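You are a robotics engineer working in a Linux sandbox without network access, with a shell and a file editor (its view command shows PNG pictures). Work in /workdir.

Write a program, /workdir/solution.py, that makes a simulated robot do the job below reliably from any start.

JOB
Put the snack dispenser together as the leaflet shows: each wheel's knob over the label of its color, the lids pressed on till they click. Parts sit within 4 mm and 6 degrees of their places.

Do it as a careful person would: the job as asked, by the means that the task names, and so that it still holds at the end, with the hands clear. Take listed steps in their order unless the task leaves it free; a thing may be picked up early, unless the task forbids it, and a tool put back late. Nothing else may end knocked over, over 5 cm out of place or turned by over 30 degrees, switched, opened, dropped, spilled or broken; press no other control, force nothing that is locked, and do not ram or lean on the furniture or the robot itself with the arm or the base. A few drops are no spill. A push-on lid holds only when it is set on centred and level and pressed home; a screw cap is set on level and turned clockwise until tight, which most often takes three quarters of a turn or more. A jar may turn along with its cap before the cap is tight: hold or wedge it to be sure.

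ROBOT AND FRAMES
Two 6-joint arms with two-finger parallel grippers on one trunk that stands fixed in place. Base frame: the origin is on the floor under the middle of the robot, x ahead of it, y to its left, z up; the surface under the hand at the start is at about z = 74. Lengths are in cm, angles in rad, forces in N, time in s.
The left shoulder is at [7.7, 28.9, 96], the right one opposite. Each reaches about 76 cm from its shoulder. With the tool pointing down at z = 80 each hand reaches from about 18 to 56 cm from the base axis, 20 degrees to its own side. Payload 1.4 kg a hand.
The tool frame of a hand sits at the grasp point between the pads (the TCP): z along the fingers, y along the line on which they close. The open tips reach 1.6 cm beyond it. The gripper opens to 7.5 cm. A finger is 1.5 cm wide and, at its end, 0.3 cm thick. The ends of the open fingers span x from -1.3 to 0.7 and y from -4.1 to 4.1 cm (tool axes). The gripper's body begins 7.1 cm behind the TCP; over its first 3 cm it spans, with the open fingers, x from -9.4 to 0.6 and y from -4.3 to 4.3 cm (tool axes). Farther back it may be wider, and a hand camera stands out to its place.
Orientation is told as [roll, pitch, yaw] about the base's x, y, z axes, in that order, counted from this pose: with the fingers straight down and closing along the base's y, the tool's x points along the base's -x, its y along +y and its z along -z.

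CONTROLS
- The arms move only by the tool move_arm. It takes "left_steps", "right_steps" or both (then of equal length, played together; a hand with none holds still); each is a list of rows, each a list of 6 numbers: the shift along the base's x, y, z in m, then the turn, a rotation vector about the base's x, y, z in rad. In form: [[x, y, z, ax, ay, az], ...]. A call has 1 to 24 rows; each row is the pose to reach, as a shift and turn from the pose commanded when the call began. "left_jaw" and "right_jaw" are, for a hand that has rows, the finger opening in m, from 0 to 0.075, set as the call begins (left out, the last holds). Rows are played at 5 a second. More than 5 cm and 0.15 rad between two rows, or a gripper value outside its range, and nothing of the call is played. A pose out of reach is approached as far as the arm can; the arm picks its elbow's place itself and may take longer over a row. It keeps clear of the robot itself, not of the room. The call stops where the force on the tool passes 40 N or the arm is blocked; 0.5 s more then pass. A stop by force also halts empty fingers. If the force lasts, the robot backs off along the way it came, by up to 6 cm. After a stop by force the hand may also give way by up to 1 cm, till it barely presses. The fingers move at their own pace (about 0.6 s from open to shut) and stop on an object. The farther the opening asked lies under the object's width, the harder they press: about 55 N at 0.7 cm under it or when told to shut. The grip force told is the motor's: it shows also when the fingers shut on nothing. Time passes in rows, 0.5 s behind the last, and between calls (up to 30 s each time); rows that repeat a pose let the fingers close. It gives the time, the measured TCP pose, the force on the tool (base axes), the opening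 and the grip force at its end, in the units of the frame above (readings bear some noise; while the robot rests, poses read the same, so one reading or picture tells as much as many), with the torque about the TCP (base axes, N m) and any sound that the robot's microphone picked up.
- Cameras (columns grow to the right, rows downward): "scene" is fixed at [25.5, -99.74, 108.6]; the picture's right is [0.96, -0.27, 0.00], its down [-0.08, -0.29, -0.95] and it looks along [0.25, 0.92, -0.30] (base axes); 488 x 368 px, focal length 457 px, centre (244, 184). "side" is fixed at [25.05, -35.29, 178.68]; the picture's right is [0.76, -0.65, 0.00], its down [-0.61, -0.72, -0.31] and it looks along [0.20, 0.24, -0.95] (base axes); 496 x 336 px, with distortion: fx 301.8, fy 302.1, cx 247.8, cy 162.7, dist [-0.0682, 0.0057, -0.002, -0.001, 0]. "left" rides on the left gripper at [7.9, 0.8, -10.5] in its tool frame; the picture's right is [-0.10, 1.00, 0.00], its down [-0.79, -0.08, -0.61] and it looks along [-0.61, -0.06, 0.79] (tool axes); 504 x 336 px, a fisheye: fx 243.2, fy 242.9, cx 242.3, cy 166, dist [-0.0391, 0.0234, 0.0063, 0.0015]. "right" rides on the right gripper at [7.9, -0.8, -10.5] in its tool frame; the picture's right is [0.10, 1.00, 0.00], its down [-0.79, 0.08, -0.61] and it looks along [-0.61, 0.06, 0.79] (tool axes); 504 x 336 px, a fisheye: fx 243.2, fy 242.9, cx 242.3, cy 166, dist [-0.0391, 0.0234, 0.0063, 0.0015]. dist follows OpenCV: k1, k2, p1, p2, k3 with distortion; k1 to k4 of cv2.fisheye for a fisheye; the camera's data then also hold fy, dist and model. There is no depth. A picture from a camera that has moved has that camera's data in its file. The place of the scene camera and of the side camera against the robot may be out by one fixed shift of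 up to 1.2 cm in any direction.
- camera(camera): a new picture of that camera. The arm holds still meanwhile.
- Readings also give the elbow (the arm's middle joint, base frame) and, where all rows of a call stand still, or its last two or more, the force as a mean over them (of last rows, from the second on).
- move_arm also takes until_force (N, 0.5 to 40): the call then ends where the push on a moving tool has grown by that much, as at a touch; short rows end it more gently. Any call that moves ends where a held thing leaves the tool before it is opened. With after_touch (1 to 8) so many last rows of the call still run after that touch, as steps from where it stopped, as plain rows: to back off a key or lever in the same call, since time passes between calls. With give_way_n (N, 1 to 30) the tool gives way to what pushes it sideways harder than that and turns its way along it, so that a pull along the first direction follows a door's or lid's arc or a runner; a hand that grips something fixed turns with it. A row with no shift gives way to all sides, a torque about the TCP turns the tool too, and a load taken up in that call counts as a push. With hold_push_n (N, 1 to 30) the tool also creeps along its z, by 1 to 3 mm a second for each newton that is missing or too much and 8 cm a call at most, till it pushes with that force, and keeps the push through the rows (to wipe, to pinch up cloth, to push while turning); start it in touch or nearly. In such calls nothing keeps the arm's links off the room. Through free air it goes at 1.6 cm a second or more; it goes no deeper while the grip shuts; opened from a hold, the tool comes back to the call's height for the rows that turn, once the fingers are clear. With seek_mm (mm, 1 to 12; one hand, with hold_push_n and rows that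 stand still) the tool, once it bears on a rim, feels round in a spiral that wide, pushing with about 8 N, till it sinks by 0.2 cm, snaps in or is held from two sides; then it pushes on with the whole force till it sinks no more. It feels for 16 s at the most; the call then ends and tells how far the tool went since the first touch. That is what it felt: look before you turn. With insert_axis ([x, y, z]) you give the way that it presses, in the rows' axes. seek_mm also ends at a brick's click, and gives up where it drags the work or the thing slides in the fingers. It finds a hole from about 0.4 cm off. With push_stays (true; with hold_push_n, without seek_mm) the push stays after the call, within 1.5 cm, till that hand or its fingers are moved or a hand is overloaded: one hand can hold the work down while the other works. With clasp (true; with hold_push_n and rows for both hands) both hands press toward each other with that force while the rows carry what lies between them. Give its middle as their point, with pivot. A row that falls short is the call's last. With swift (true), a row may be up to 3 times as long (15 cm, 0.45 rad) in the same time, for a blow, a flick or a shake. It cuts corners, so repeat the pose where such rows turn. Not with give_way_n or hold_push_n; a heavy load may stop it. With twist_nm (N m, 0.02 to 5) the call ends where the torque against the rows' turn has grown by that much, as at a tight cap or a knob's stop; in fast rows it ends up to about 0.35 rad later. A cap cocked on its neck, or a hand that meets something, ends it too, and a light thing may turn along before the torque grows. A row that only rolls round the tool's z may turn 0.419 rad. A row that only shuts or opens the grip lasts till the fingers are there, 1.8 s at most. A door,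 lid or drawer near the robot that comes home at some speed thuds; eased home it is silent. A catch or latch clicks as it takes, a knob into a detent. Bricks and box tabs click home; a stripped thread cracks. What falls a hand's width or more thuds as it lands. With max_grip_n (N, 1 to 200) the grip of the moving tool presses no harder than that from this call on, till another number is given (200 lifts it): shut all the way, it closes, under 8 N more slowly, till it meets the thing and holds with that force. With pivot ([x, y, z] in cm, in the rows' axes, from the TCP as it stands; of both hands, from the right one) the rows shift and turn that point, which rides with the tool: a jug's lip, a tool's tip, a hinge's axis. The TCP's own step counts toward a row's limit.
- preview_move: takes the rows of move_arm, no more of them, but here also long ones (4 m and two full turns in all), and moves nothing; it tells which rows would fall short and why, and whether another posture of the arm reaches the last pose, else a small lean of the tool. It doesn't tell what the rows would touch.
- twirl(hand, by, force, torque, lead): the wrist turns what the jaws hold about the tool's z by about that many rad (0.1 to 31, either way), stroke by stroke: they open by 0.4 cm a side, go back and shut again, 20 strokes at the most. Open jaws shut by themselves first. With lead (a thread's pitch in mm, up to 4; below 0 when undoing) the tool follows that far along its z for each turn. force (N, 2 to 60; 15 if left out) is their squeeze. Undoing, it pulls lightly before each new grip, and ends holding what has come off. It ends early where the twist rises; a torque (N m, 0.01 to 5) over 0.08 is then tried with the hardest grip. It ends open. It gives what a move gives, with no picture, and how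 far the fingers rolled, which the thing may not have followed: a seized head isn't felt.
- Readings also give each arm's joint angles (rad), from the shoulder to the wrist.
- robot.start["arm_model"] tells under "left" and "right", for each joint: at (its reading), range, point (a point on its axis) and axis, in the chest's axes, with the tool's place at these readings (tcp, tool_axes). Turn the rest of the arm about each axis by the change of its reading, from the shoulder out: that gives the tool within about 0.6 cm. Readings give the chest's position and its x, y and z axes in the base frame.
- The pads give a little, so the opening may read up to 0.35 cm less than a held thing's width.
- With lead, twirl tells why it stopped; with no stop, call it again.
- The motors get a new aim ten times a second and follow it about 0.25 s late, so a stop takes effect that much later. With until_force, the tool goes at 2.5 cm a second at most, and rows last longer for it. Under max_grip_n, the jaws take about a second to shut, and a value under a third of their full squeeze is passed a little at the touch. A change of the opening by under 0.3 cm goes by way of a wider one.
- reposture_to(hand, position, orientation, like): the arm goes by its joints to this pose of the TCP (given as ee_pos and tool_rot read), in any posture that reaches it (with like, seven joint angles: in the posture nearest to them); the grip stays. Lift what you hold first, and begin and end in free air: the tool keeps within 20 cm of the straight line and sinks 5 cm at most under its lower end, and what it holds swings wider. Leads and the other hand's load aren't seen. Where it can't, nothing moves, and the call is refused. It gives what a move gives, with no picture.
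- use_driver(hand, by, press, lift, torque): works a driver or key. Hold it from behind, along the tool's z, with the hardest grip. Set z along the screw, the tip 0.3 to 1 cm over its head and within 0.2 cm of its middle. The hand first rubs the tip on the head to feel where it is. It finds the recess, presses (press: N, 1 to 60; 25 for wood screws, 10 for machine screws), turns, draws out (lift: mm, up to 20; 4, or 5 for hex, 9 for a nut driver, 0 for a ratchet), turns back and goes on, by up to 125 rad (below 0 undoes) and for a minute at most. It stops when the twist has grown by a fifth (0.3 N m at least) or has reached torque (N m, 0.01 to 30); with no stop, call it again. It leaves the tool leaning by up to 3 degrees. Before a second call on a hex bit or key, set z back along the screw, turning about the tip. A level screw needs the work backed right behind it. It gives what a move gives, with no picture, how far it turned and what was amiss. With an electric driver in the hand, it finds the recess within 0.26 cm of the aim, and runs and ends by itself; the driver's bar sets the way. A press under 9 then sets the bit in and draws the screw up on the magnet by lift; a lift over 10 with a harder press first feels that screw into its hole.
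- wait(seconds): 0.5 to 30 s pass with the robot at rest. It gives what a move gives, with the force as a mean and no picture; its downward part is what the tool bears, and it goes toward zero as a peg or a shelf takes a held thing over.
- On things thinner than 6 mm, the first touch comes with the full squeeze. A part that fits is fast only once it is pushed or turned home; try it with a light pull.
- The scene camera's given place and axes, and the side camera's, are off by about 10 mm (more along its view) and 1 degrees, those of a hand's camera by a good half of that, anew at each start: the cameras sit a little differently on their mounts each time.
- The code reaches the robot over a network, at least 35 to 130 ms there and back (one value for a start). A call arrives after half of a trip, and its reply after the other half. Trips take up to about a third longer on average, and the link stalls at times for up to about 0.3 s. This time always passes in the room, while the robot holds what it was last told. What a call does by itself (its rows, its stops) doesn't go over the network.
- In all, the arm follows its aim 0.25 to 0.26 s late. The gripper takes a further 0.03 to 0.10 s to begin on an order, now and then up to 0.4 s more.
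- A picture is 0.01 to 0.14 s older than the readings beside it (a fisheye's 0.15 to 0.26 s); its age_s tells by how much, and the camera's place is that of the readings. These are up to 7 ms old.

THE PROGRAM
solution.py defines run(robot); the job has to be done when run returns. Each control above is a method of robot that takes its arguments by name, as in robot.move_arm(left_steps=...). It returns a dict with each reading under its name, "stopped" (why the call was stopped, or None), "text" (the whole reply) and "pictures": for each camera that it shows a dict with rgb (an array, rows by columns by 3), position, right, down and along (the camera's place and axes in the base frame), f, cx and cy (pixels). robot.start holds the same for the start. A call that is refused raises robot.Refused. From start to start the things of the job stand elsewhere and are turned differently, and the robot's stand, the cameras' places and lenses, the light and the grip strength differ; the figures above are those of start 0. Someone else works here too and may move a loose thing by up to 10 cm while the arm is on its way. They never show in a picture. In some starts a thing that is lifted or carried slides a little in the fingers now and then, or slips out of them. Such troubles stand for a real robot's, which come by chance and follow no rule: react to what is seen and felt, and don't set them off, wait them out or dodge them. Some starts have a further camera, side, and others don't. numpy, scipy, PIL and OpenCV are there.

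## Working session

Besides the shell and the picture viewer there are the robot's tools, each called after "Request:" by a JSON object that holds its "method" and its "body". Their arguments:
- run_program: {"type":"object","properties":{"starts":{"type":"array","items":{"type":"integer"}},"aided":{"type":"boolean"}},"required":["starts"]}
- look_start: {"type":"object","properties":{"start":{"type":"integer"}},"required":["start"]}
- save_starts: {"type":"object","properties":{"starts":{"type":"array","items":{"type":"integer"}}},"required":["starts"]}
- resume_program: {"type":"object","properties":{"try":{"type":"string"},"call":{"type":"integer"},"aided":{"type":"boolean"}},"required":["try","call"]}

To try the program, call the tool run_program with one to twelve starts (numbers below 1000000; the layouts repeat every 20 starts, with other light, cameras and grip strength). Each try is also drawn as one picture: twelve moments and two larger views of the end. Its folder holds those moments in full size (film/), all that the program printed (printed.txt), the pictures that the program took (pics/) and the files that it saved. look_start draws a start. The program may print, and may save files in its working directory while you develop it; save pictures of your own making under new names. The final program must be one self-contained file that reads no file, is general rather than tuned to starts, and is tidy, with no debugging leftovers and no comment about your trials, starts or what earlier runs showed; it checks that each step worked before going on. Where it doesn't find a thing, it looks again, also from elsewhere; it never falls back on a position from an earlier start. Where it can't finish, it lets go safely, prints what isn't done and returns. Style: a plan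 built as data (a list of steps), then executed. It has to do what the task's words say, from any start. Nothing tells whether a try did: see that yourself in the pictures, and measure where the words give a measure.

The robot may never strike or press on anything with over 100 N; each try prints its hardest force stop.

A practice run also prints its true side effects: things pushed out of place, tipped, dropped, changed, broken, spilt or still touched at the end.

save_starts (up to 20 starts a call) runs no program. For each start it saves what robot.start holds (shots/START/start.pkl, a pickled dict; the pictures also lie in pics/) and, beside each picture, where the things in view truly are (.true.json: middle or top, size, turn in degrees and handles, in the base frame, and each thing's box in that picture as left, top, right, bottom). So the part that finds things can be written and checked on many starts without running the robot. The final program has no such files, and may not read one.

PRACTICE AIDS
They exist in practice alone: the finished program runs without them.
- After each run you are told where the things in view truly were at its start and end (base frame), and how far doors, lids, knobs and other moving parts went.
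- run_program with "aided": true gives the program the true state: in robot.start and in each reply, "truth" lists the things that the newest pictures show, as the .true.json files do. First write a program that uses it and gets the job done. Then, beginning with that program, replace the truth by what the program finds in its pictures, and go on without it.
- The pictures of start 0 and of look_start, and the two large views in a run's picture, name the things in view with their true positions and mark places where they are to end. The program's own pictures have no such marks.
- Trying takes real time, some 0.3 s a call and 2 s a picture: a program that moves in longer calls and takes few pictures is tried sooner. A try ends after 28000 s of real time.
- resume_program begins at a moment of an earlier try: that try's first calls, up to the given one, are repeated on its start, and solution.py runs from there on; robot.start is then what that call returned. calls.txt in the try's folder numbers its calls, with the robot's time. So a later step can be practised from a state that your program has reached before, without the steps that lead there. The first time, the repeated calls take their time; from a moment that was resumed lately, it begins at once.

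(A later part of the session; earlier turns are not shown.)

```bash
cd /workdir/dev; cat src/6_*.py src/7_*.py
```

```text
# -------------------------------------------------------------------- motion

def line(T, step, shift, turn):
    """Poses from T along a twist, no farther apart than the shift and the turn."""
    count = 1 + int(max(norm(step[:3]) / shift, norm(step[3:]) / turn))
    return [twist(T, step * (k + 1) / count) for k in range(count)]


class Mover:
    """Moves the arms to true poses and keeps the world model up to date."""

    def __init__(self, robot):
        self.robot, self.reply = robot, robot.start
        self.world = World(robot.start)
        self.planner = Planner(self.world)
        self.aims = {hand: self.reading(hand) for hand in SIDE}
        self.sounds = []

    def reading(self, hand):
        return read_pose(self.reply, hand)

    def play(self, hand, aims, jaw=None, **options):
        """Plays poses as the arm reads them. Tells whether all were played."""
        if jaw is not None:
            options[hand + '_jaw'] = jaw / 100
        aims = [T for before, aim in zip([self.aims[hand], *aims], aims) for T in line(before, gap(aim, before), 4.8, 0.145)]
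        for first in range(0, len(aims), 24):
            part = aims[first:first + 24]
            options[hand + '_steps'] = [(gap(T, self.aims[hand]) * [0.01, 0.01, 0.01, 1, 1, 1]).tolist() for T in part]
            try:
                self.reply = self.robot.move_arm(**options)
            except self.robot.Refused as refusal:
                raise Trouble('a move was refused: %s' % refusal)
            self.world.read(self.reply)
            self.sounds += [text for text in self.reply['text'].splitlines() if text.startswith('heard')]
            cut_short = self.reply['stopped'] or 'out of reach' in self.reply['text']
            self.aims[hand] = self.reading(hand) if cut_short else part[-1]
            if cut_short:
                if 'left the tool' in self.reply['text']:
                    self.lose(hand)
                return False
        return True

    def lose(self, hand):
        thing = self.world.held(hand)
        if thing:
            self.world.forget(thing)
            raise Trouble('the %s is no longer in the hand' % NAMES[thing.kind])

    def joints_for(self, hand, T):
        q = self.world.joints(hand, T)
        if (q <= JOINT_LOW).any() or (q >= JOINT_HIGH).any():
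            raise Trouble('a place is out of the %s arm\'s reach' % hand)
        return q

    def aim_for(self, hand, T):
        return forward(hand, self.joints_for(hand, T))

    def travel(self, hand, T, jaw=None):
        """Goes to T by a free way, and sets the fingers on the way where they have room."""
        for _ in range(3):
            start, goal = inverse(hand, self.reading(hand)), self.joints_for(hand, T)
            openings = [self.world.widths[hand]] + [jaw] * (jaw is not None)
            self.aims[hand] = self.reading(hand) if self.hang(hand) > 0.4 else self.aims[hand]
            rows = self.planner.route(hand, start, goal, max(openings))
            room = np.min([self.planner.room(hand, opening, 2.0)(np.r_[[start], rows[:-1]]) for opening in openings], 0)
            split = np.argmax(room.clip(max=2)) if np.ptp(openings) > 0.3 else 0
            aims = forward(hand, rows)
            if self.play(hand, aims[:split]) and self.play(hand, aims[split:], jaw):
                return
            if 'force' in str(self.reply['stopped']):
                break
        raise Trouble('the %s arm was stopped on its way' % hand)

    def hang(self, hand):
        return norm(gap(self.aims[hand], self.reading(hand))[:3])

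    def shift(self, hand, step, pace=1.0, **options):
        """Moves the aim by a twist, in a straight line."""
        return self.play(hand, line(self.aims[hand], step, pace, 0.08), **options)

    def slide(self, hand, T, pace=1.0, **options):
        """Goes straight to T, making up for how far the arm now hangs off its aim."""
        return self.shift(hand, gap(self.aim_for(hand, T), self.reading(hand)), pace, **options)

    def settle(self, hand, T, point=(0, 0, 0), upright=1.0):
        """Corrects the aim till the tool rests at T; `point` is where, in the tool's frame, that matters most."""
        for gain in (0.7, 0.6, 0.5, 0.5, 0.4):
            tool = self.world.tool(hand)
            error = (place(T, [point]) - place(tool, [point]))[0] * [1, 1, upright]
            if norm(error) < 0.09 and norm(gap(T, tool)[3:]) < 0.7 * DEG:
                return
            self.shift(hand, gain * gap(self.aim_for(hand, T), self.reading(hand)) * [1, 1, upright, 1, 1, 1])

    def creep(self, hand, poses, point):
        """Goes down through near poses, making up part of the lag at each, till the point is held up."""
        for before, T in zip(poses, poses[1:]):
            last = self.aim_for(hand, before)
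            self.shift(hand, gap(self.aim_for(hand, T), last) + 0.6 * gap(last, self.reading(hand)), 0.3)
            if (place(self.world.tool(hand), [point]) - place(T, [point]))[0, 2] > 0.65:
                return

    def jaw(self, hand, opening, **options):
        self.play(hand, [self.aims[hand]] * 4, opening, **options)
        return self.reply[hand + '_width']

    def picture(self, hand):
        self.play(hand, [self.aims[hand]])
        return View(self.robot.camera(camera=hand)['pictures'][hand])


# ------------------------------------------------------------------- finding

Shot = namedtuple('Shot', 'hand view reply')
VOXELS = np.stack(np.meshgrid(np.arange(8.0, 96), np.arange(-76.0, 77), TABLE + 0.5 + np.arange(11), indexing='ij'), -1)
GROUND = VOXELS[:, :, 0] - 0.5 * UP
SLOPES = np.array(list(product((0, 0.07, -0.07, 0.15, -0.15, 0.3, -0.3, 0.55, -0.55), repeat=2)))


def spread_over(volume, points):
    """For each spot of the ground, the volume's mean over the points set there."""
    cells = np.floor(points + [0.5, 0.5, 0]).astype(int)
    return np.mean([np.roll(volume[:, :, k], (-i, -j), (0, 1)) for i, j, k in cells if 0 <= k < volume.shape[2]], 0)


def cells(points):
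    """The nearest spots of the ground, as indices."""
    return tuple(np.moveaxis(np.clip(np.round(points - GROUND[0, 0])[..., :2], 0, np.array(GROUND.shape[:2]) - 1), -1, 0)
                 .astype(int))


def heights(bodies, ceiling):
    """For each spot of the ground, the top of what begins under the ceiling."""
    tops = GROUND[..., 2].copy()
    for boxes, T in bodies:
        for box in boxes:
            points = place(T, box_skin(box, 0.6))
            if points[:, 2].min() < TABLE + ceiling:
                np.maximum.at(tops, cells(points), points[:, 2])
    return tops


def settled(shape, poses, tops):
    """The poses, tipped and raised or lowered till the shape rests on what is under it."""
    middles = place(poses, shape.body.mean(0, keepdims=True))
    skins = place(poses, shape.skin[::1 + len(shape.skin) // 100])
    lifts = np.array([(tops[cells(skin)] - skin[:, 2] - SLOPES @ (skin - middle)[:, :2].T).max(1)
                      for skin, middle in zip(skins, middles)])
    steps = np.zeros((len(poses), 6))
    steps[:, 3:5] = np.arctan(SLOPES[lifts.argmin(1)])[:, ::-1] * [1, -1]
    tipped = twisted(poses, steps)
    return shifted(tipped, (middles - place(tipped, shape.body.mean(0, keepdims=True)))[:, 0] + lifts.min(1)[:, None] * UP)


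class Finder:
    """Finds things in a set of pictures: their colours suggest poses, and their edges decide."""
    STANDING = variances((1, 1, 0.01), (0.1, 0.1, 9))
    FALLEN = variances(0.3, 3)

    def __init__(self, world, shots):
        self.world, self.shots = world, shots

    def replay(self, world, shots):
        for shot in shots:
            world.read(shot.reply)
            shot.view.T = world.where(world.arms[shot.hand].camera)
            yield shot

    def tones(self, points):
        """For each picture: its hand, which points no known thing covers, and their tones."""
        world = self.world
        for shot in self.replay(world, self.shots):
            outlines = [place(world.where(thing), thing.shape.skin) for thing in world.things]
            yield shot.hand, *shot.view.sample(points.reshape(-1, 3), world.hands(), outlines)

    def evidence(self, kind, points):
        """For each point, how far the pictures agree that it shows this kind of surface."""
        votes, count = np.zeros((2, points.size // 3))
        for hand, keep, tones in self.tones(points):
            votes[keep] += likeness(tones - self.world.greys[hand], kind) - 0.3
            count[keep] += 1
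        return (votes / (count + 1.5)).reshape(points.shape[:-1])

    def learn_table(self):
        """Takes the table's tones, as each camera shows them, and its outline."""
        samples = list(self.tones(GROUND[(abs(GROUND[..., 0] - 48) < 14) & (abs(GROUND[..., 1]) < 46)]))
        self.world.greys = {hand: np.median(np.vstack([tones for eye, _, tones in samples if eye == hand]), 0)
                            for hand in SIDE}
        bare = cv2.morphologyEx(np.uint8(self.evidence('table', GROUND) > 0.15), cv2.MORPH_OPEN, np.ones((3, 3)))
        self.world.table = ConvexHull(GROUND[bare > 0][:, :2]).equations

    def by_colour(self, kind):
        """For each of the spots where the colours best suit a kind, some upright poses there."""
        volume, shape = self.evidence(kind, VOXELS), SHAPES[kind]
        poses = [pose(rz(yaw * DEG)) @ RESTS[kind][0] for yaw in AROUND]
        maps = []
        for T in poses:
            body = place(T, shape.body)
            halo = place(T, shape.skin)[::1 + len(shape.skin) // 120]
            halo += 2 * unit(halo * [1, 1, 0])
            halo = halo[Obstacles([(shape.boxes, T)]).clearance(halo[:, None], 0) > 0.7]
            maps.append(spread_over(volume, body) - 0.6 * np.maximum(spread_over(volume, halo), -0.1))
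        maps = np.where(self.world.inland(GROUND) > -1, maps, -1)
        for _ in range(4):
            best = maps.max(0)
            near = norm(GROUND - GROUND[np.unravel_index(best.argmax(), best.shape)]) < 4.5
            scores = maps[:, near].max(1)
            if scores.max() > 0.08:
                yield [shifted(poses[k], GROUND[near][maps[k][near].argmax()]) for k in np.argsort(-scores)[:24]
                       if scores[k] > 0.6 * scores.max()]
            maps[:, near] = -1

    def masks(self):
        """For each picture, where it shows no edge of a known thing."""
        world, masks = self.world, []
        for shot in self.replay(world, self.shots):
            mask = np.ones(shot.view.size[::-1] + 2, np.uint8)
            for thing in world.things:
                pixels = shot.view.edges(thing.shape, world.where(thing), world.hiders(thing)).pixels
                mask[tuple(pixels.round().astype(int).T[::-1] + 1)] = 0
            masks.append(cv2.erode(mask, cv2.getStructuringElement(cv2.MORPH_ELLIPSE, (7, 7))))
        return masks

    def strange_spots(self):
        """Spots of the table, some way apart, where the pictures agree on edges that nothing known explains."""
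        votes, count = np.zeros((2, GROUND.size // 3))
        points = GROUND.reshape(-1, 3) + 1.5 * UP
        for mask, shot in zip(self.masks(), self.replay(self.world, self.shots)):
            busy = cv2.GaussianBlur(shot.view.edge_maps[1].max(0).astype(np.float32) * mask, (0, 0), 6)
            keep = shot.view.sample(points, self.world.hiders())[0]
            votes[keep] += np.log(0.02 + busy[tuple(shot.view.pixels(points[keep]).round().astype(int).T[::-1])]) + 4
            count[keep] += 1
        scores, spots = np.where(self.world.inland(points) > 1.5, votes / (count + 2), 0), []
        for _ in range(5):
            spots.append(points[scores.argmax()])
            scores[norm(points - spots[-1]) < 8] = 0
        return spots

    def by_edges(self, kind, spots):
        """For each spot, the poses near it, fallen or leaning ones too, that best explain unknown edges."""
        world, shape, rng = self.world, SHAPES[kind], np.random.default_rng(len(self.shots))
        masks, bodies = self.masks(), Planner(world).bodies()
        for spot in spots:
            around = spot + rng.uniform([-5, -5, 0], [5, 5, 3], (60, 3))
            clarity = [len(shot.view.sample(around, world.hiders())[0]) / norm(shot.view.T[:3, 3] - spot)
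                       for shot in self.replay(world, self.shots)]
            poses = []
            for rest, ceiling in product(RESTS[kind], (3, 40)):
                steps = rng.normal(0, [3.5, 3.5, 0, 0, 0, 9], (4000, 6))
                poses += [settled(shape, twisted(np.array([shifted(rest, spot)] * 4000), steps), heights(bodies, ceiling))]
            poses = np.vstack(poses)
            for level, keep, size in ((0, 250, 0.6), (0, 100, 0.4), (1, 60, 0.2), (1, 60, 0.1), (1, 60, 0)):
                scores = sum(self.shots[k].view.rate(level, shape, poses, masks[k]) for k in np.argsort(clarity)[-6:])
                best = poses[np.argsort(-scores)[:keep]]
                steps = rng.normal(0, size * np.array([1, 1, 0.4, 0.08, 0.08, 0.16]), (20 * keep, 6))
                poses = np.r_[best, twisted(best.repeat(20, 0), steps)]
            if kind == 'leg':
                best = [T @ pose(rz(np.arctan2(-T[2, 1], -T[2, 0]))) for T in best]
            yield [T for k, T in enumerate(best) if all(norm(gap(T, U) * [1, 1, 1, 3, 3, 3]) > 1 for U in best[:k])][:4]

    def margins(self, world, thing, most=None):
        """Fits a thing in the pictures that show it best. Gives the margins of the first four fits."""
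        clarity = [shot.view.edges(thing.shape, world.where(thing), world.hiders(thing)).weights.sum()
                   for shot in self.replay(world, self.shots)]
        slip, margins = 0.3 * world.SEATED if thing.parent else 0.1 * world.NUDGED, []
        for shot in self.replay(world, [self.shots[k] for k in np.argsort(clarity)[::-1][:most]]):
            fit = world.see(shot.hand, shot.view, thing, [slip])
            margins += [margin(thing, fit)] if fit else []
            if len(margins) == 2 and max(margins) < -0.03:
                break
        return margins[:4]

    def check(self):
        """Forgets the things that the pictures speak against."""
        for thing in [thing for kind in PARTS for thing in self.world.all(kind) if kind != 'leaflet']:
            margins = self.margins(self.world, thing) if thing in self.world.things else []
            if margins and max(margins) < (-0.15 if thing.parent else 0.02):
                self.world.forget(thing)
            thing.gone = False

    def find(self, kind, likely, guesses, least):
        """Adds a thing of this kind to the world, if there is one at a likely pose or a guessed one."""
        known, best = Obstacles(Planner(self.world).bodies()), None
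        for poses in chain([likely], guesses):
            for T in poses:
                world = deepcopy(self.world)
                spread = self.STANDING if T[2, 2] > 0.9999 and T[2, 3] < TABLE + 2 else self.FALLEN
                thing = world.put(kind, T, spread)
                score = np.mean([0] + self.margins(world, thing, 4))
                apart = known.clearance(place(thing.T, thing.shape.body)[:, None], 0).mean()
                if score > least and (apart > 0.5 or poses is likely and not self.taken(thing)):
                    least, best = score, (thing.T if kind == 'leaflet' else T, spread)
            if best and least > (0.06 if poses is likely else 0.12):
                break
        if best is None:
            return None
        thing = self.world.put(kind, *best)
        if kind != 'leaflet':
            self.margins(self.world, thing)
        return thing

    def taken(self, thing):
        return any(norm(gap(self.world.where(other), thing.T)[:3]) < 1.5 for other in self.world.all(thing.kind))

    def labels(self, foot):
        """On which side of the foot each wheel's colour is shown."""
        patch = np.array(list(product(np.linspace(-3.4, 3.4, 12), LABEL_Y + np.linspace(-0.9, 0.9, 4), [LABEL_Z + 0.05])))

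        def tone(side):
            points = place(foot.T, patch + [side * CHUTE_X, 0, 0])
            tones = [shot.view.sample(points, self.world.hiders())[1] - self.world.greys[shot.hand]
                     for shot in self.replay(self.world, self.shots)]
            return np.vstack(tones + [np.zeros((20, 3))]).mean(0)
        warmer, greener = (tone(1) - tone(-1))[1:]
        for side in (-1, 1):
            if side * warmer > 0.2 and side * greener < -0.07:
                return {'orange': side, 'green': -side}
        return {}
```

```bash
cd /workdir/dev; sed -n 1,330p src/8_*.py
```

```text
# -------------------------------------------------------------------- skills

ORDER = list(SEATS)
BOLDEST = ['foot', 'bridge', 'block', 'lid', 'canister', 'chute', 'green', 'orange', 'leg', 'leaflet']
GOOD_SITE, SITE_ROOM = (41, 0), [[both(15), both(9), (0, 30)]]
Move = namedtuple('Move', 'cost thing hand grasp to')
COST = attrgetter('cost')

# Poses of the left hand (point, heading, tilt, roll) from which its camera sees the table; the right one mirrors them.
OVERVIEW = [((37, 14, 102), -0.5, 17, 0), ((47, 16, 100), -0.35, 20, -0.5), ((47, 36, 100), 0.1, 20, 0.5),
            ((34, 42, 98), -1.1, 3, 0), ((30, 30, 97), 0.05, 2, 0)]
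PARKED = ((27, 48, 100), 0.6, 10, 0)


def mirrored(hand, point, heading, tilt, roll):
    k = SIDE[hand]
    return tool_pose(np.multiply(point, (1, k, 1)), k * heading, tilt * DEG, k * roll)


class Scout(Mover):
    """Knows which parts are where, and which of them are fitted."""

    def __init__(self, robot):
        super().__init__(robot)
        self.labels, self.clicked, self.handled = {}, set(), False

    @property
    def foot(self):
        return self.world.all('foot')[0]

    def fitted(self, kind=None):
        return [thing for thing in self.world.things if thing.side is not None and kind in (None, thing.kind)]

    def loose(self, *kinds):
        return [thing for thing in self.world.things if thing.side is None and thing.kind in kinds]

    def sides(self, kind):
        """The seats of a kind that are still empty."""
        every = [0] if kind == 'bridge' else [-1, 1] if PARTS[kind] == 2 else [self.labels[kind]]
        return [side for side in every if side not in [part.side for part in self.fitted(kind)]]

    def supports(self, kind, side):
        into = SEATS[kind].into
        return self.world.all('foot') if into == 'foot' else [part for part in self.fitted(into) if part.side * side >= 0]

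    def home(self, thing, side):
        """The seat's pose in the foot's frame, if the thing sits in it."""
        T = inv(self.world.where(self.foot)) @ self.world.where(thing)
        home = min([seat_pose(thing.kind, side) @ turn for turn in SEATS[thing.kind].turns],
                   key=lambda seat: norm(gap(T, seat)[3:]))
        error = gap(T, home)
        spins = thing.kind == 'leg' or thing.kind in self.labels
        sits = norm(error[:2]) < 0.8 and error[2] < 0.45 and (spins or norm(error[3:]) < 6 * DEG)
        return home if sits and (thing.kind != 'lid' or side in self.clicked) else None

    def look(self, hand, *doubted, among=None):
        """Takes a picture and gives the things that it confirms. Doubted things are sought farther round."""
        world, view, seen = self.world, self.picture(hand), []
        world.see_fingers(hand, view)
        for thing in sorted(among or world.things, key=lambda t: (t.grasp is not None, BOLDEST.index(t.kind))):
            if thing.kind == 'leaflet':
                continue
            slip = world.IN_HAND if thing.grasp else world.SEATED if thing.parent else world.NUDGED
            fit = world.see(hand, view, thing, [0.3 * slip] + [10 * slip] * (thing in doubted or bool(thing.grasp)))
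            if fit and margin(thing, fit) > 0:
                seen.append(thing)
                thing.gone = False
            elif fit and not thing.parent:
                tones = view.sample(place(thing.T, thing.shape.body), world.hiders(thing))[1]
                thing.gone |= len(tones) > 40 and likeness(tones - world.greys[hand], 'table').mean() > 0.7
        return seen

    def park(self, hand):
        T = mirrored(hand, *PARKED)
        if norm(gap(T, self.world.tool(hand))[:3]) > 4:
            self.travel(hand, T, None if self.world.held(hand) else 3.0)

    def sight(self, hand, point):
        return point - self.world.where(self.world.arms[hand].camera)[:3, 3]

    def watch(self, hand, point, across=np.zeros(3)):
        """Brings a free hand's camera to bear on a point, if it can."""
        T = self.planner.vantage(hand, point, across)
        if T is not None:
            self.travel(hand, T, 3.0)
        return T is not None

    def shots(self, overview, points):
        """Pictures by both hands: from the overview poses that have room, and of each point from two sides."""
        world, shots = self.world, []

        def shoot(hand):
            view = self.picture(hand)
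            world.see_fingers(hand, view)
            shots.append(Shot(hand, view, self.reply))

        for hand in sorted(SIDE, key=lambda h: -SIDE[h] * world.tool(h)[1, 3]):
            self.park(hand)
        for hand in SIDE:
            shoot(hand)
            for stand in overview:
                T = self.planner.roomy(hand, mirrored(hand, *stand))
                if T is not None:
                    self.travel(hand, T, 3.0)
                    shoot(hand)
            for point, second in product(points, (0, 1)):
                if SIDE[hand] * point[1] > -25 and self.watch(hand, point, second * self.sight(hand, point)):
                    shoot(hand)
            self.park(hand)
        return shots

    def likely(self, kind):
        """Poses at which a missing thing is sought first: its seats and, for a leg, the packing block."""
        poses = [block.T @ pose(p=(x, 0, 0.4)) for block in self.world.all('block') for x in both(3.5) if kind == 'leg']
        if kind in SEATS and self.labels and self.world.all('foot'):
            poses += [self.foot.T @ seat_pose(kind, side) for side in self.sides(kind) if self.supports(kind, side)]
        return poses

    def survey(self):
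        """Checks the known things and finds the missing ones, if need be from further places."""
        world, shots, first = self.world, [], self.world.table is None
        overview, points = OVERVIEW, world.lost[:2]
        for _ in range(4):
            fresh = self.shots(overview, points)
            shots = shots[:12] + fresh
            finder = Finder(world, shots)
            if first:
                finder.learn_table()
            Finder(world, fresh).check()
            self.seek(finder, finder.by_colour, 0.09)
            if self.handled and world.missing():
                self.seek(finder, partial(finder.by_edges, spots=world.lost[:2] + finder.strange_spots()), 0.07)
            self.seek(finder, finder.by_colour, 0.04)
            if first:
                finder.learn_table()
            overview, points = [], finder.strange_spots()[:3] if world.missing() else []
            world.read(self.reply)
            if not points:
                return world.lost.clear()
        raise Trouble('not found: ' + ', '.join(NAMES[kind] for kind in world.missing()))

    def seek(self, finder, guesses, least):
        for kind, count in PARTS.items():
            while len(self.world.all(kind)) < count and self.find(finder, kind, guesses(kind), least):
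                pass

    def find(self, finder, kind, guesses, least):
        thing = finder.find(kind, self.likely(kind), guesses, least)
        if thing and kind == 'foot':
            self.labels = finder.labels(thing)
            if not self.labels:
                self.world.forget(thing)
                return False
        for side in self.sides(kind) if thing and kind in SEATS and self.world.all('foot') else []:
            if self.supports(kind, side) and self.home(thing, side) is not None:
                thing.side, thing.home = side, self.home(thing, side)
                self.world.hand_over(thing, self.foot)
        return thing is not None


class Handler(Scout):
    """Picks things up and lets go of them."""

    def grip(self, hand, thing, grasp):
        world = self.world
        if any(other.gone for other in world.things):
            raise Trouble('a thing is not where it was')
        self.park(OTHER[hand])
        self.travel(hand, way_out(world.where(thing) @ grasp.T, BACK_OFF), grasp.opening)
        outside, self.handled = world.tool(hand), True
        try:
            self.close_in(hand, thing, grasp)
        except Trouble:
            self.planner.failures[hand, id(grasp)] += 2
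            self.jaw(hand, grasp.opening)
            self.slide(hand, outside, 0.7)
            world.forget(thing)
            raise
        world.hand_over(thing, world.arms[hand].tool)
        world.loosen(thing, variances((0.12, 0.2, 0.12), 2.5))
        thing.grasp = grasp

    def close_in(self, hand, thing, grasp):
        """Nears a thing in stages, with a look before each, and shuts the fingers on it."""
        world, planned, name = self.world, self.world.where(thing), NAMES[thing.kind]
        for distance in (2.2, 0, None):
            seen = thing in self.look(hand, thing) or distance is None and not thing.gone
            if not seen or norm(gap(world.where(thing), planned) * [1, 1, 1, 6, 6, 6]) > 1.5:
                raise Trouble('the %s is not where it was' % name)
            if distance is None:
                self.settle(hand, world.where(thing) @ grasp.T)
            elif not self.slide(hand, way_out(world.where(thing) @ grasp.T, distance), 0.6, until_force=20):
                raise Trouble('the hand met something at the %s' % name)
        if abs(self.jaw(hand, 0) - grasp.width) > 0.6:
            raise Trouble('the hand missed the %s' % name)

    def lift(self, hand, thing, grasp):
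        self.grip(hand, thing, grasp)
        self.slide(hand, shifted(self.world.tool(hand), LIFT * UP), 0.6)
        self.check_hold(hand, self.look(hand))

    def check_hold(self, hand, seen):
        """The fingers' opening tells whether they hold a thing; for a thin wall the pictures have to."""
        thing = self.world.held(hand)
        if self.world.widths[hand] < max(thing.grasp.width - 1.2, 0.08 * (thing not in seen)):
            self.lose(hand)

    def let_go(self, hand, parent, T, spread):
        """Opens the hand and draws it back; the thing is then expected at T in its new parent."""
        world, thing = self.world, self.world.held(hand)
        opening, thing.grasp = thing.grasp.opening, None
        world.reset(thing, parent, T, spread)
        self.jaw(hand, opening)
        self.slide(hand, way_out(world.tool(hand), BACK_OFF), 0.7)

    def set_down(self, hand, T):
        world, thing = self.world, self.world.held(hand)
        self.travel(hand, shifted(T, LIFT * UP) @ inv(thing.T))
        self.check_hold(hand, self.look(hand))
        if self.slide(hand, shifted(T, 0.8 * UP) @ inv(thing.T), 0.5, until_force=25):
            self.settle(hand, shifted(T, 0.8 * UP) @ inv(thing.T), upright=0.3)
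            self.slide(hand, shifted(T, -0.25 * UP) @ inv(thing.T), 0.25, until_force=15)
        self.rest(hand, T)

    def rest(self, hand, T):
        """Lets go of a thing that rests on the table much as at T."""
        thing = self.world.held(hand)
        self.let_go(hand, None, twist(T, gap(self.world.where(thing), T) * [1, 1, 0, 0, 0, 1]), 4 * self.world.NUDGED)
        if thing not in self.look(hand, thing):
            thing.gone = True

    def free_hands(self):
        """Puts what the hands hold back on the table."""
        for hand in SIDE:
            thing = self.world.held(hand)
            if thing and thing.kind == 'foot':
                self.rest(hand, on_table(pose(), 0, 0, yaw_of(self.world.where(thing))))
            elif thing:
                self.check_hold(hand, [thing])
                self.put_back(hand, thing)

    def withdraw(self):
        """Leaves the hands empty and out of the way, as far as that can be done."""
        for action in [self.free_hands] * 2 + [partial(self.park, hand) for hand in SIDE]:
            try:
                action()
            except Trouble as trouble:
                print('Trouble:', trouble)

    def put_back(self, hand, thing):
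        here, held = self.world.where(thing), [thing.grasp._replace(T=inv(thing.T))]
        if self.planner.room(hand, thing.grasp.width)(self.world.joints(hand, self.world.tool(hand))[None]) < 0.5:
            self.slide(hand, shifted(self.world.tool(hand), LIFT * UP), 0.5)
        self.park(OTHER[hand])
        spots, others = self.planner.spots(thing, [], 300), self.planner.bodies(thing)
        costs = [self.planner.costs(hand, held, T, LIFT, others)[0] + norm(gap(T, here)[:3]) / 15 + 3 * (T[2, 2] < 0.9)
                 for T in spots]
        if not np.isfinite(costs).any():
            raise Trouble('no room to put down the %s' % NAMES[thing.kind])
        self.set_down(hand, spots[np.argmin(costs)])


class Builder(Handler):
    """Chooses how to carry out each step, and does it."""

    def seat(self, kind, side):
        """A part's place in the foot's frame, following how the parts under it sit."""
        T = seat_pose(kind, side)
        below = [part for part in self.supports(kind, side) if part.parent]
        if not below:
            return T
        mouths = np.array([[part.home[0, 3] or T[0, 3], 0, T[2, 3] + SEATS[kind].depth] for part in below])
        moves = [part.T @ inv(part.home) for part in below]
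        shifts = np.array([place(move, [mouth])[0] - mouth for move, mouth in zip(moves, mouths)])
        yaw = yaw_of(moves[0]) if len(below) == 1 else np.diff(shifts[:, 1])[0] / np.diff(mouths[:, 0])[0]
        return twist(T, np.r_[np.clip(shifts.mean(0)[:2], -0.3, 0.3), 0, 0, 0, np.clip(yaw, -0.04, 0.04)])

    def built_before(self, kind, F):
        """The foot at F, with the parts that go on before this kind."""
        return [(self.foot.shape.boxes, F)] + [
            (SHAPES[earlier].boxes, F @ seat_pose(earlier, side)) for earlier in ORDER[:ORDER.index(kind)]
            for side in self.sides(earlier) + [part.side for part in self.fitted(earlier)]]

    def left_lying(self, thing):
        """The other things that will still be on the table when this one is fitted."""
        later = self.loose(*FIXTURES, *ORDER[ORDER.index(thing.kind):])
        return [(other.shape.boxes, self.world.where(other)) for other in later if other is not thing]

    def seat_costs(self, hand, thing, side, F, grasps=None):
        mates = self.built_before(thing.kind, F)
        mates += [(part.shape.boxes, F @ part.T) for part in self.fitted(thing.kind)]
        grasps = grasps or GRASPS[thing.kind]
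        return self.planner.seat_costs(hand, thing.kind, side, F, grasps, self.left_lying(thing), mates)

    def onward(self, thing, F, sides=None):
        """Each hand's grasp costs for seating a thing."""
        return {hand: np.min([self.seat_costs(hand, thing, side, F)[0] for side in sides or self.sides(thing.kind)], 0)
                for hand in SIDE}

    def direct(self, thing, onward, others=None, T=None):
        """The best single grasp from the table to the seat."""
        costs = {hand: onward[hand] + self.planner.pick_costs(hand, thing, T, np.isfinite(onward[hand]), others)
                 for hand in SIDE}
        hand = min(SIDE, key=lambda h: costs[h].min())
        return Move(costs[hand].min(), thing, hand, GRASPS[thing.kind][costs[hand].argmin()], None)

    def aside(self, thing, F, sides=None, avoid=()):
        """The best way to set a thing down where it can later be taken to its seat, with the foot at F."""
        planner, best = self.planner, Move(np.inf, thing, None, None, None)
        picks = {hand: planner.pick_costs(hand, thing) for hand in SIDE}
        if not np.isfinite(list(picks.values())).any():
            return best
        onward, here = self.onward(thing, F, sides), self.world.where(thing)
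        later = self.built_before(thing.kind, F) + self.left_lying(thing)
        for k, T in enumerate(planner.spots(thing, [(SITE_ROOM, F), *avoid], 900)):
            if k > 200 and best.cost < 12:
                break
            cost = norm(gap(T, here)[:3]) / 40 + min(self.direct(thing, onward, later, T).cost,
                                                     20 + norm((T - F)[:3, 3]) / 5 + 10 * (T[2, 2] < 0.9))
            for hand in SIDE:
                puts = cost + picks[hand] + planner.pick_costs(hand, thing, T, cost + picks[hand] < best.cost)
                if puts.min() < best.cost:
                    best = Move(puts.min(), thing, hand, GRASPS[thing.kind][puts.argmin()], T)
        return best

    def make_room(self, things):
        """Moves away one of the fewest parts that keep the hands from one of these things."""
        planner = self.planner
```

```bash
cd /workdir/dev; sed -n '331,$p' src/8_*.py; cat src/9_*.py; cat tools.py log.py
```

```text
        for count, thing in product((1, 2, 3), things):
            near = [other for other in self.loose(*ORDER[1:]) if 0 < norm((thing.T - other.T)[:3, 3]) < 25]
            for blockers in combinations(near, count):
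                others = planner.bodies(thing, self.foot, *blockers, *self.fitted())
                if np.isfinite([planner.pick_costs(hand, thing, others=others) for hand in SIDE]).any():
                    room = [([[both(16), both(16), (0, 30)]], on_table(pose(), *thing.T[:2, 3], 0))]
                    move = min([self.aside(other, self.foot.T, avoid=room) for other in blockers], key=COST)
                    if np.isfinite(move.cost):
                        return self.carry_out(move)
        raise Trouble('no way to get at the %s' % NAMES[things[0].kind])

    def carry_out(self, move):
        if not np.isfinite(move.cost):
            return self.make_room([move.thing])
        self.lift(move.hand, move.thing, move.grasp)
        self.set_down(move.hand, move.to)

    def clear_foot(self):
        """Takes away the loose parts that lie on or against the foot."""
        built = Obstacles([(part.shape.boxes, self.world.where(part)) for part in [self.foot] + self.fitted()])
        for thing in self.loose(*ORDER):
            if built.clearance(place(thing.T, thing.shape.skin)[None], 0) < 0.6:
                self.carry_out(self.aside(thing, self.foot.T))

    def gather(self):
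        """Fetches the parts that the hands could not get at once the dispenser stands before them."""
        F = self.world.where(self.foot)
        for thing in sorted(self.loose(*ORDER[2:]), key=lambda t: t.T[0, 3]):
            later = self.built_before(ORDER[min(ORDER.index(thing.kind) + 1, len(ORDER) - 1)], F) + self.left_lying(thing)
            now, then = [min(self.planner.pick_costs(hand, thing, others=others).min() for hand in SIDE)
                         for others in (None, later)]
            if then > now + 2:
                self.carry_out(self.aside(thing, F))

    def site_cost(self, F):
        """How hard the parts are to seat with the foot at F."""
        others = [(thing.shape.boxes, self.world.where(thing)) for thing in self.loose(*FIXTURES)]

        def cost(kind, side, beside=()):
            mates = self.built_before(kind, F) + [(SHAPES[kind].boxes, F @ seat_pose(kind, s)) for s in beside]
            near = max(SIDE, key=lambda h: SIDE[h] * sum(self.world.where(t)[1, 3] for t in self.world.all(kind)))
            seat, least = SEATS[kind], np.inf
            for hand, extra in ((near, 0), (OTHER[near], 4)):
                for turn in seat.turns if kind in self.labels else seat.turns[:1]:
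                    if least > extra + 1:
                        costs = self.planner.costs(hand, GRASPS[kind], F @ seat_pose(kind, side) @ turn,
                                                   seat.depth + HOVER, others, mates)
                        least = min(least, extra + (costs + [g.cost for g in GRASPS[kind]]).min())
            return least

        total = 0.0
        for kind in ORDER[::-1]:
            sides = self.sides(kind)
            if np.isfinite(total):
                total += (cost(kind, sides[0]) if len(sides) == 1 else
                          min(cost(kind, first) + cost(kind, -first, [first]) for first in sides))
        return total

    @cached_property
    def site_costs(self):
        return np.array([min(30, self.site_cost(on_table(pose(), *GOOD_SITE, yaw * DEG))) for yaw in AROUND])

    def sweep(self, path):
        """The loose things that the foot would meet on a path, or None if it cannot go there."""
        world, skin = self.world, self.foot.shape.skin
        rim = place(path, skin[(skin[:, 2] == 0) & (abs(skin[:, :2]) > (12, 6)).any(1)])
        inland = world.inland(rim).min(1)
        if inland.min() < min(-1, inland[0] - 0.3) or inland[-1] < min(0, inland[0]):
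            return None
        met = []
        for thing in self.loose(*FIXTURES, *ORDER):
            gaps = Obstacles([(thing.shape.boxes, world.where(thing))]).clearance(rim, 0)
            if gaps.min() < min(1.6, gaps[0] - 0.3):
                if thing.kind in (*FIXTURES, 'leg'):
                    return None
                met.append(thing)
        return met

    def drag(self, F, swing, cleared):
        """The best way to make a swing from F, once the cleared things are gone."""
        path, grasps = F @ swing.path, GRASPS['foot']
        others = self.planner.bodies(self.foot, *cleared)
        costs = {hand: np.array([g.cost / 4 if g.T[0, 3] * swing.end > 0 else np.inf for g in grasps]) for hand in SIDE}
        for hand, T in product(SIDE, path[[0, -1, 4, 2, 6]]):
            costs[hand] += self.planner.costs(hand, grasps, T, 0, others, only=np.isfinite(costs[hand])) / 10
        hand = min(SIDE, key=lambda h: costs[h].min())
        return Move(costs[hand].min(), self.foot, hand, grasps[costs[hand].argmin()], path)

    def plan_site(self):
        """The first of up to two drags to a better site, with the things in its way and all poses to come."""
        start = self.world.where(self.foot)
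        least, best = self.site_cost(start) - 1, None
        if least < self.site_costs.min() + 2:
            return None
        ends = np.array([swing.path[-1] for swing in SWINGS])
        sites = (start @ ends)[:, None] @ np.r_[[pose()], ends]
        efforts = np.array([swing.cost for swing in SWINGS])
        efforts = efforts[:, None] + np.r_[0, efforts]
        hopes = efforts + 0.5 * np.maximum(norm(sites[..., :2, 3] - GOOD_SITE) - 3, 0) + np.interp(
            np.arctan2(sites[..., 1, 0], sites[..., 0, 0]), np.radians(AROUND), self.site_costs, period=2 * np.pi)
        firsts, judged = {}, 0
        for k in np.argsort(hopes, None):
            i, j = np.unravel_index(k, hopes.shape)
            if hopes[i, j] + 0.5 > least or judged > 25 and best:
                break
            if i not in firsts:
                met = self.sweep(start @ SWINGS[i].path)
                firsts[i] = met, met is not None and self.drag(start, SWINGS[i], met)
            met, first = firsts[i]
            if not first or not np.isfinite(first.cost):
                continue
            onward = first.to[-1] @ SWINGS[j - 1].path if j else first.to[-1:]
            later = self.sweep(onward)
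            if later is None:
                continue
            cost = first.cost + 1.5 * len(set(met + later))
            if j and hopes[i, j] + cost < least:
                cost += self.drag(first.to[-1], SWINGS[j - 1], met + later).cost
            if hopes[i, j] + cost < least:
                judged += 1
                cost += efforts[i, j] + self.site_cost(sites[i, j])
                if cost < least:
                    least, best = cost, (first, met, np.r_[first.to, onward])
        return best

    def place_foot(self):
        """Walks the foot, by one socket and then the other, to where the arms can build on it."""
        world, foot = self.world, self.foot
        for _ in range(0 if self.fitted() else 5):
            plan = self.plan_site()
            if plan is None:
                return
            move, met, poses = plan
            for thing in met:
                self.carry_out(self.aside(thing, poses[-1], avoid=[(SITE_ROOM, T) for T in poses[::2]]))
            self.grip(move.hand, foot, move.grasp)
            for k, tool in enumerate(move.to[1:] @ inv(foot.T)):
                free = self.slide(move.hand, tool, 0.8, until_force=25)
                if k % 2 or not free:
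                    world.may_turn(foot, world.tool(move.hand)[:3, 3], 4)
                    self.look(move.hand)
                if not free:
                    break
            self.rest(move.hand, move.to[-1])

    def next_side(self, kind):
        """Of two empty seats, the one that a part in the other would hinder most."""
        F = self.world.where(self.foot)
        hand = max(SIDE, key=lambda h: SIDE[h] * sum(self.world.where(t)[1, 3] for t in self.loose(kind)))

        def hindered(side):
            mates = self.built_before(kind, F) + [(SHAPES[kind].boxes, F @ seat_pose(kind, -side))]
            return self.planner.seat_costs(hand, kind, side, F, GRASPS[kind], [], mates)[0].min()
        return max(self.sides(kind), key=hindered)

    def fit_all(self, kind):
        while self.sides(kind):
            self.fit(kind)

    def fit(self, kind):
        """Puts a loose part into its seat, by way of the table if one grasp will not do."""
        side = self.next_side(kind)
        if any(part.side * side >= 0 and part.kind in ORDER[ORDER.index(kind) + 1:] for part in self.fitted()):
            raise Trouble('the place of the %s is built over' % NAMES[kind])
        for _ in range(7):
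            F, things = self.world.where(self.foot), self.loose(kind)
            move = min([self.direct(thing, self.onward(thing, F, [side])) for thing in things], key=COST)
            if move.cost > (30 if kind == 'leg' else 6):
                detour = min([self.aside(thing, F, [side]) for thing in things], key=COST)
                if detour.cost + 2 < move.cost:
                    self.carry_out(detour)
                    continue
            if np.isfinite(move.cost):
                self.lift(move.hand, move.thing, move.grasp)
                return self.insert(move.hand, side)
            self.make_room(things)
        raise Trouble('no way to bring the %s to its place' % NAMES[kind])

    def best_turn(self, hand, side):
        """Of the turns in which the held part may sit, the easiest for the grip as it is, or else as it was planned."""
        thing, F = self.world.held(hand), self.world.where(self.foot)
        for grasp in (thing.grasp._replace(T=inv(thing.T)), thing.grasp):
            cost, turn = self.seat_costs(hand, thing, side, F, [grasp])
            if np.isfinite(cost[0]):
                return SEATS[thing.kind].turns[turn[0]]
        raise Trouble('the %s cannot be fitted from this grip' % NAMES[thing.kind])

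    def insert(self, hand, side):
        """Carries the held part over its seat, leads it in under both cameras and lets go."""
        world, thing = self.world, self.world.held(hand)
        kind, seat, other = thing.kind, SEATS[thing.kind], OTHER[hand]
        turn = self.best_turn(hand, side)

        def tool_for(stage):
            return world.where(self.foot) @ self.seat(kind, side) @ stage @ turn @ inv(thing.T)

        def height():
            return (inv(world.where(self.foot)) @ world.where(thing))[2, 3] - seat.z

        def observe():
            seen = sum([self.look(eye, self.foot) for eye in eyes], [])
            self.check_hold(hand, seen)
            if thing not in seen:
                raise Trouble('the %s has shifted in the hand' % NAMES[kind])
            if not set(seen) & {self.foot, *self.fitted()}:
                raise Trouble('the dispenser is not where it was')

        mouth = place(world.where(self.foot) @ seat_pose(kind, side), [seat.depth * UP])[0]
        self.travel(hand, tool_for(pose(p=(seat.depth + HOVER) * UP)))
        eyes = [hand] + [other] * self.watch(other, mouth, self.sight(hand, mouth))
        observe()
        for attempt in range(4):
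            T = world.where(self.foot) @ self.seat(kind, side)
            way = ways_in(kind, side)[self.planner.entry_costs(hand, kind, side, T, turn @ inv(thing.T)).argmin()]
            self.slide(hand, tool_for(way[0]), 0.5)
            if attempt:
                world.loosen(self.foot, 0.2 * world.NUDGED)
                eyes = [hand] + [other] * self.watch(other, mouth, self.sight(other, mouth))
            observe()
            self.settle(hand, tool_for(way[0]), thing.T[:3, 3], 0.3)
            self.sounds.clear()
            self.creep(hand, [tool_for(stage) for stage in way], thing.T[:3, 3])
            for _ in range(4 * (kind == 'lid')):
                if height() < 0.6 and not self.heard_click():
                    self.creep(hand, [tool_for(pose()), tool_for(pose(p=-0.3 * UP))], thing.T[:3, 3])
            world.loosen(thing, 0.3 * world.IN_HAND)
            self.look(hand, among=[thing])
            if self.heard_click() if kind == 'lid' else height() < 0.4:
                break
        else:
            raise Trouble('the %s does not go in' % NAMES[kind])
        if kind == 'lid':
            self.clicked.add(side)
        thing.side, thing.home = side, seat_pose(kind, side) @ turn
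        self.let_go(hand, self.foot, self.seat(kind, side) @ turn, world.SEATED)
        seen = sum([self.look(eye, thing) for eye in eyes], [])
        if kind != 'lid' and self.home(thing, side) is None:
            world.forget(thing)
        if thing not in seen or thing not in world.things:
            raise Trouble('the %s is not seen to sit in its place' % NAMES[kind])

    def heard_click(self):
        return any(word in sound for sound in self.sounds for word in ('snap', 'click'))

    def inspect(self):
        """Looks at the finished dispenser from several sides."""
        middle = self.world.where(self.foot)[:3, 3] + 16 * UP
        Finder(self.world, self.shots([], [middle])).check()
        self.world.read(self.reply)
        for thing in self.fitted():
            if thing.kind != 'lid' and self.home(thing, thing.side) is None:
                self.world.forget(thing)
        if self.world.missing():
            raise Trouble('not in place: ' + ', '.join(NAMES[kind] for kind in self.world.missing()))


# ---------------------------------------------------------------------- plan

Step = namedtuple('Step', 'goal action arguments')
PLAN = [Step('clear the foot', Builder.clear_foot, ()),
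        Step('bring the foot within reach', Builder.place_foot, ()),
        Step('fetch the parts from behind it', Builder.gather, ()),
        Step('stand the legs in the sockets', Builder.fit_all, ('leg',)),
        Step('set the bridge on the pegs', Builder.fit_all, ('bridge',)),
        Step('set the chutes into the bridge', Builder.fit_all, ('chute',)),
        Step('fit the orange wheel over its label', Builder.fit_all, ('orange',)),
        Step('fit the green wheel over its label', Builder.fit_all, ('green',)),
        Step('set the canisters on the chutes', Builder.fit_all, ('canister',)),
        Step('press on the lids', Builder.fit_all, ('lid',)),
        Step('check the dispenser', Builder.inspect, ())]
TRIES_PER_STEP = 6


def execute(builder, plan):
    """Does the steps in order. After trouble it looks round afresh and goes through them again.

    Gives the steps that are left undone.
    """
    troubles = Counter()
    while True:
        done = 0
        try:
            builder.free_hands()
            builder.survey()
            for step in plan:
                step.action(builder, *step.arguments)
                done += 1
            return []
        except Trouble as trouble:
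            print('Trouble:', trouble)
            troubles[done] += 1
            if troubles[done] == TRIES_PER_STEP:
                return plan[max(troubles):]


def run(robot):
    builder = Builder(robot)
    undone = execute(builder, PLAN)
    builder.withdraw()
    print('Not done: ' + '; '.join(step.goal for step in undone) if undone else 'The dispenser is assembled.')
import pickle,time,os
np.set_printoptions(precision=2,suppress=True,linewidth=170)
TNAMES={'dispenser foot':'foot','bridge board':'bridge','steel leg':'leg','chute':'chute','orange paddle wheel':'orange','green paddle wheel':'green','clear canister':'canister','canister lid':'lid','packing block':'block'}
def true_world(things):
    W=[]
    for t in things:
        if t['name'] not in TNAMES: continue
        n=TNAMES[t['name']]; z={'leg':74.4,'green':75.88,'orange':75.58}.get(n,74.)
        W.append([n,pose(rz(np.radians(t['yaw'])),(t['centre'][0],t['centre'][1],z))])
    return W
def draw(view,world,z=2,only=None):
    o=cv2.resize((255*(view.rgb[:,:,::-1].clip(0,255)/255.)**.7).astype(np.uint8),None,fx=z,fy=z,interpolation=cv2.INTER_CUBIC)
    for t in world.things:
        if only and t not in only: continue
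        m=view.edges(t.shape,world.where(t),world.hiders(t))
        if not len(m.points): continue
        pos,w=view.peaks(m,3); _,q=match(pos,w,np.zeros(len(pos)),.8)
        for p,k in zip(m.pixels,q): cv2.circle(o,tuple(int(x) for x in ((p+.5)*z-.5)*16),12,(0,255,0) if k>.5 else (0,0,255),-1,cv2.LINE_AA,4)
    return np.ascontiguousarray(o[::-1,::-1])
def tile(ims,n):
    ims=ims+[np.zeros_like(ims[0])]*(-len(ims)%n)
    return np.vstack([np.hstack(ims[i:i+n]) for i in range(0,len(ims),n)])
def dg(v): return np.r_[v[:3]*10,np.degrees(v[3:])]
import re,inspect,traceback
LOG=open('log.txt','w'); NPIC=[0]; CUR=[]; T00=time.time(); TRUTH=[]; SEEN=[]; QUIET=[0]
def say(*a): print(*a,file=LOG,flush=True)
def relto(self,t):
    R=inv(self.world.where(self.foot))@self.world.where(t); S=self.seat(t.kind,CUR[0])
    return min([gap(R,S@u) for u in SEATS[t.kind].turns],key=lambda e:norm(e[3:]))
_play=Mover.play
def play(self,hand,aims,jaw=None,**o):
    if not len(aims): return True
    a0=self.reading(hand)
    try: ok=_play(self,hand,aims,jaw,**dict(o))
    except Trouble as e: say('   PLAY TROUBLE',e,self.reply['text'][-400:]); raise
    r=self.reply
    extra=[l[:230] for l in r['text'].split('\n') if not re.match(r'(left|right|chest|time)[ _]',l) and l.strip()]
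    extra=[re.sub(r': the force on the tool changed.*',' FORCE',l) for l in extra]
    if not ok: extra=[str(r['stopped'])[:300]]+extra
    if not ok and not o: say('STOP',inverse(hand,np.array(aims))[[0,-1]].round(2).tolist(),inverse(hand,self.reading(hand)).round(2))
    rel=''; t=self.world.held(hand)
    if t and CUR and t.kind in SEATS:
        e=relto(self,t)
        if norm(e[:3])<9: rel=f' rel{dg(e).round(1)}'
    if len(aims)>1 or o or not ok or extra or norm(gap(a0,self.reading(hand))[:3])>.03:
        say(f"   t{r['time_s']:.0f} #{NCALL[0]} {hand[0]} n{len(aims)} {'' if jaw is None else 'jaw%.1f'%jaw} {list(o.values()) or ''} at{self.world.tool(hand)[:3,3]} off{dg(gap(self.reading(hand),aims[-1]))[:3].round(1)}{'' if norm(gap(self.reading(hand),aims[-1])[3:])<.03 else ' R%.0f'%(norm(gap(self.reading(hand),aims[-1])[3:])/DEG)} F{np.array(r[hand+'_contact_force']).round(0)} w{r[hand+'_width']}"+rel, extra or '')
    return ok
Mover.play=play
_see=World.see
def see(self,hand,view,t,slips):
    T0=t.T.copy(); f=_see(self,hand,view,t,slips); d=dg(gap(t.T,T0))
    if f: SEEN.append(f'{t.kind[:3]}{f.support*100:.0f}/{f.count:.0f}'+('' if margin(t,f)>0 else '!')+(str(d.round(1)) if norm(d)>1.2 else ''))
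    return f
World.see=see
def snapshot(W,hand,v,tag):
    NPIC[0]+=1; v.T=W.where(W.arms[hand].camera); cv2.imwrite(f'v{NPIC[0]:03d}_{hand[0]}_{tag}.jpg',draw(v,W,2),[1,85])
_look=Scout.look
def look(self,hand,*a,**k):
    SEEN.clear(); out=_look(self,hand,*a,**k); W=self.world; tag=inspect.stack()[1].function.strip('<>')
    snapshot(W,hand,self.view,tag); say(f'  LOOK {NPIC[0]} {hand[0]} {tag}',' '.join(SEEN),['GONE '+t.kind for t in W.things if t.gone] or '')
    for h in SIDE:
        t=W.held(h)
        if t and CUR and t.kind in SEATS:
            e=relto(self,t)
            if norm(e[:3])<9:
                err=''; sup=self.supports(t.kind,CUR[0])[0]; a,b=terr(W,t),terr(W,sup)
                if a is not None and b is not None: err=f'est-true {(W.where(self.foot)[:3,:3].T@(a-b)*10).round(1)}'
                say('    REL',hand[0],f'{np.degrees(np.arctan2(*self.sight(hand,W.where(t)[:3,3])[1::-1])):.0f}',dg(e).round(1),err)
    return out
Scout.look=look
def wrapm(cls,name,fmt):
    f=getattr(cls,name)
    def g(self,*a,**k):
        say(name.upper(),fmt(self,*a,**k),f'[{time.time()-T00:.0f}s #{NCALL[0]}]'); return f(self,*a,**k)
    setattr(cls,name,g)
def gd(g): return f'z{g.T[:3,2]} p{g.T[:3,3]} w{g.width}'
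def pt(W,t):
    T=W.where(t); return f'{t.kind[:3]}({T[0,3]:.0f},{T[1,3]:.0f},{yaw_of(T)/DEG:.0f}{"" if T[2,2]>.9 else " LYING"}{"" if t.side is None else " s%d"%t.side})'
wrapm(Handler,'grip',lambda s,h,t,g:(CUR.clear() or '')+f'{pt(s.world,t)} {h} {gd(g)}')
wrapm(Handler,'set_down',lambda s,h,T:(CUR.clear() or '')+f'{s.world.held(h).kind} {h} {T[:2,3]} {yaw_of(T)/DEG:.0f}')
wrapm(Builder,'insert',lambda s,h,side:(CUR.clear(),CUR.append(side)) and f'{s.world.held(h).kind} {h} {side}')
wrapm(World,'forget',lambda W,t:pt(W,t)+' by '+inspect.stack()[2].function)
_shots=Scout.shots; ALLSHOTS=[]
def shots(self,*a):
    CUR.clear(); out=_shots(self,*a); ALLSHOTS.extend(out); say('SHOTS',len(out),[np.round(p).tolist() for p in a[1]],f'[{time.time()-T00:.0f}s]'); return out
Scout.shots=shots
def dump(self,tag):
    W=deepcopy(self.world); n=NPIC[0]+1
    for sh in Finder(W,ALLSHOTS).replay(W,ALLSHOTS): snapshot(W,sh.hand,sh.view,tag)
    ALLSHOTS.clear(); say(tag.upper(),f'pics {n}-{NPIC[0]}',' '.join(pt(W,t)+('' if terr(W,t) is None else str((terr(W,t)*10).round().astype(int))) for t in W.things),self.labels,f'[{time.time()-T00:.0f}s]')
_survey=Scout.survey
def survey(self):
    try: _survey(self)
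    finally:
        dump(self,'survey')
        if self.world.table is not None:
            ins=self.world.inland(GROUND)>0; say('TABLE',[int(GROUND[ins[:,j],j,0].min()) if ins[:,j].any() else None for j in (36,76,116)],GROUND[40,ins[40],1][[0,-1]])
Scout.survey=survey
_inspect=Builder.inspect
def inspect_(self):
    try: _inspect(self)
    finally: dump(self,'inspect'); say('FITTED',[(t.kind,t.side,dg(gap(t.T,t.home)).round(1).tolist()) for t in self.fitted()])
PLAN=[s._replace(action=inspect_) if s.action is _inspect else s for s in PLAN]
_verdict=Finder.margins
def verdict(self,world,thing,most=None):
    SEEN.clear(); m=_verdict(self,world,thing,most); v=np.mean([0]+m)
    if most is None: say(f'   VERDICT {pt(world,thing)} {v:.2f}',' '.join(x.split('[')[0][3:] for x in SEEN))
    else: BEST.append((v,pt(world,thing)))
    return m
Finder.margins=verdict; BEST=[]
_find=Finder.find
def find(self,kind,likely,rests,least):
    BEST.clear(); t0=time.process_time(); t=_find(self,kind,likely,rests,least); say('  FIND',kind,least,'YES' if t else 'NO',len(BEST),f'{time.process_time()-t0:.0f}s',[f'{v:.2f}{p}' for v,p in sorted(BEST)[::-1][:3]]); return t
Finder.find=find
_init=Trouble.__init__
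def tinit(self,*a): Exception.__init__(self,*a); say('TROUBLE',*a,[f.name for f in traceback.extract_stack()[-6:-1]],f'#{NCALL[0]}')
Trouble.__init__=tinit
MID={'foot':1.9,'bridge':.8,'leg':5.25,'chute':4.4,'canister':5.6,'lid':1.35,'block':1.3}
def terr(W,t):
    c=place(W.where(t),[(0,.065*(t.kind not in MID),MID.get(t.kind,0))])[0]; d=[c-u['centre'] for u in TRUTH if TNAMES.get(u['name'])==t.kind]
    d=[e for e in d if norm(e)<4]
    return min(d,key=norm) if d else None
def picture(self,hand):
    self.play(hand,[self.aims[hand]]); r=self.robot.camera(camera=hand); TRUTH[:]=r.get('truth',[]); self.view=View(r['pictures'][hand]); return self.view
Mover.picture=picture
NCALL=[0]
class Counted:
    def __init__(s,r): s.r=r; s.start=r.start; s.Refused=r.Refused
    def move_arm(s,**k): NCALL[0]+=1; return s.r.move_arm(**k)
    def camera(s,**k): NCALL[0]+=1; return s.r.camera(**k)
_run=run
def run(robot):
    try: _run(Counted(robot))
    except Exception: say(traceback.format_exc()); print(traceback.format_exc()[-700:])
```

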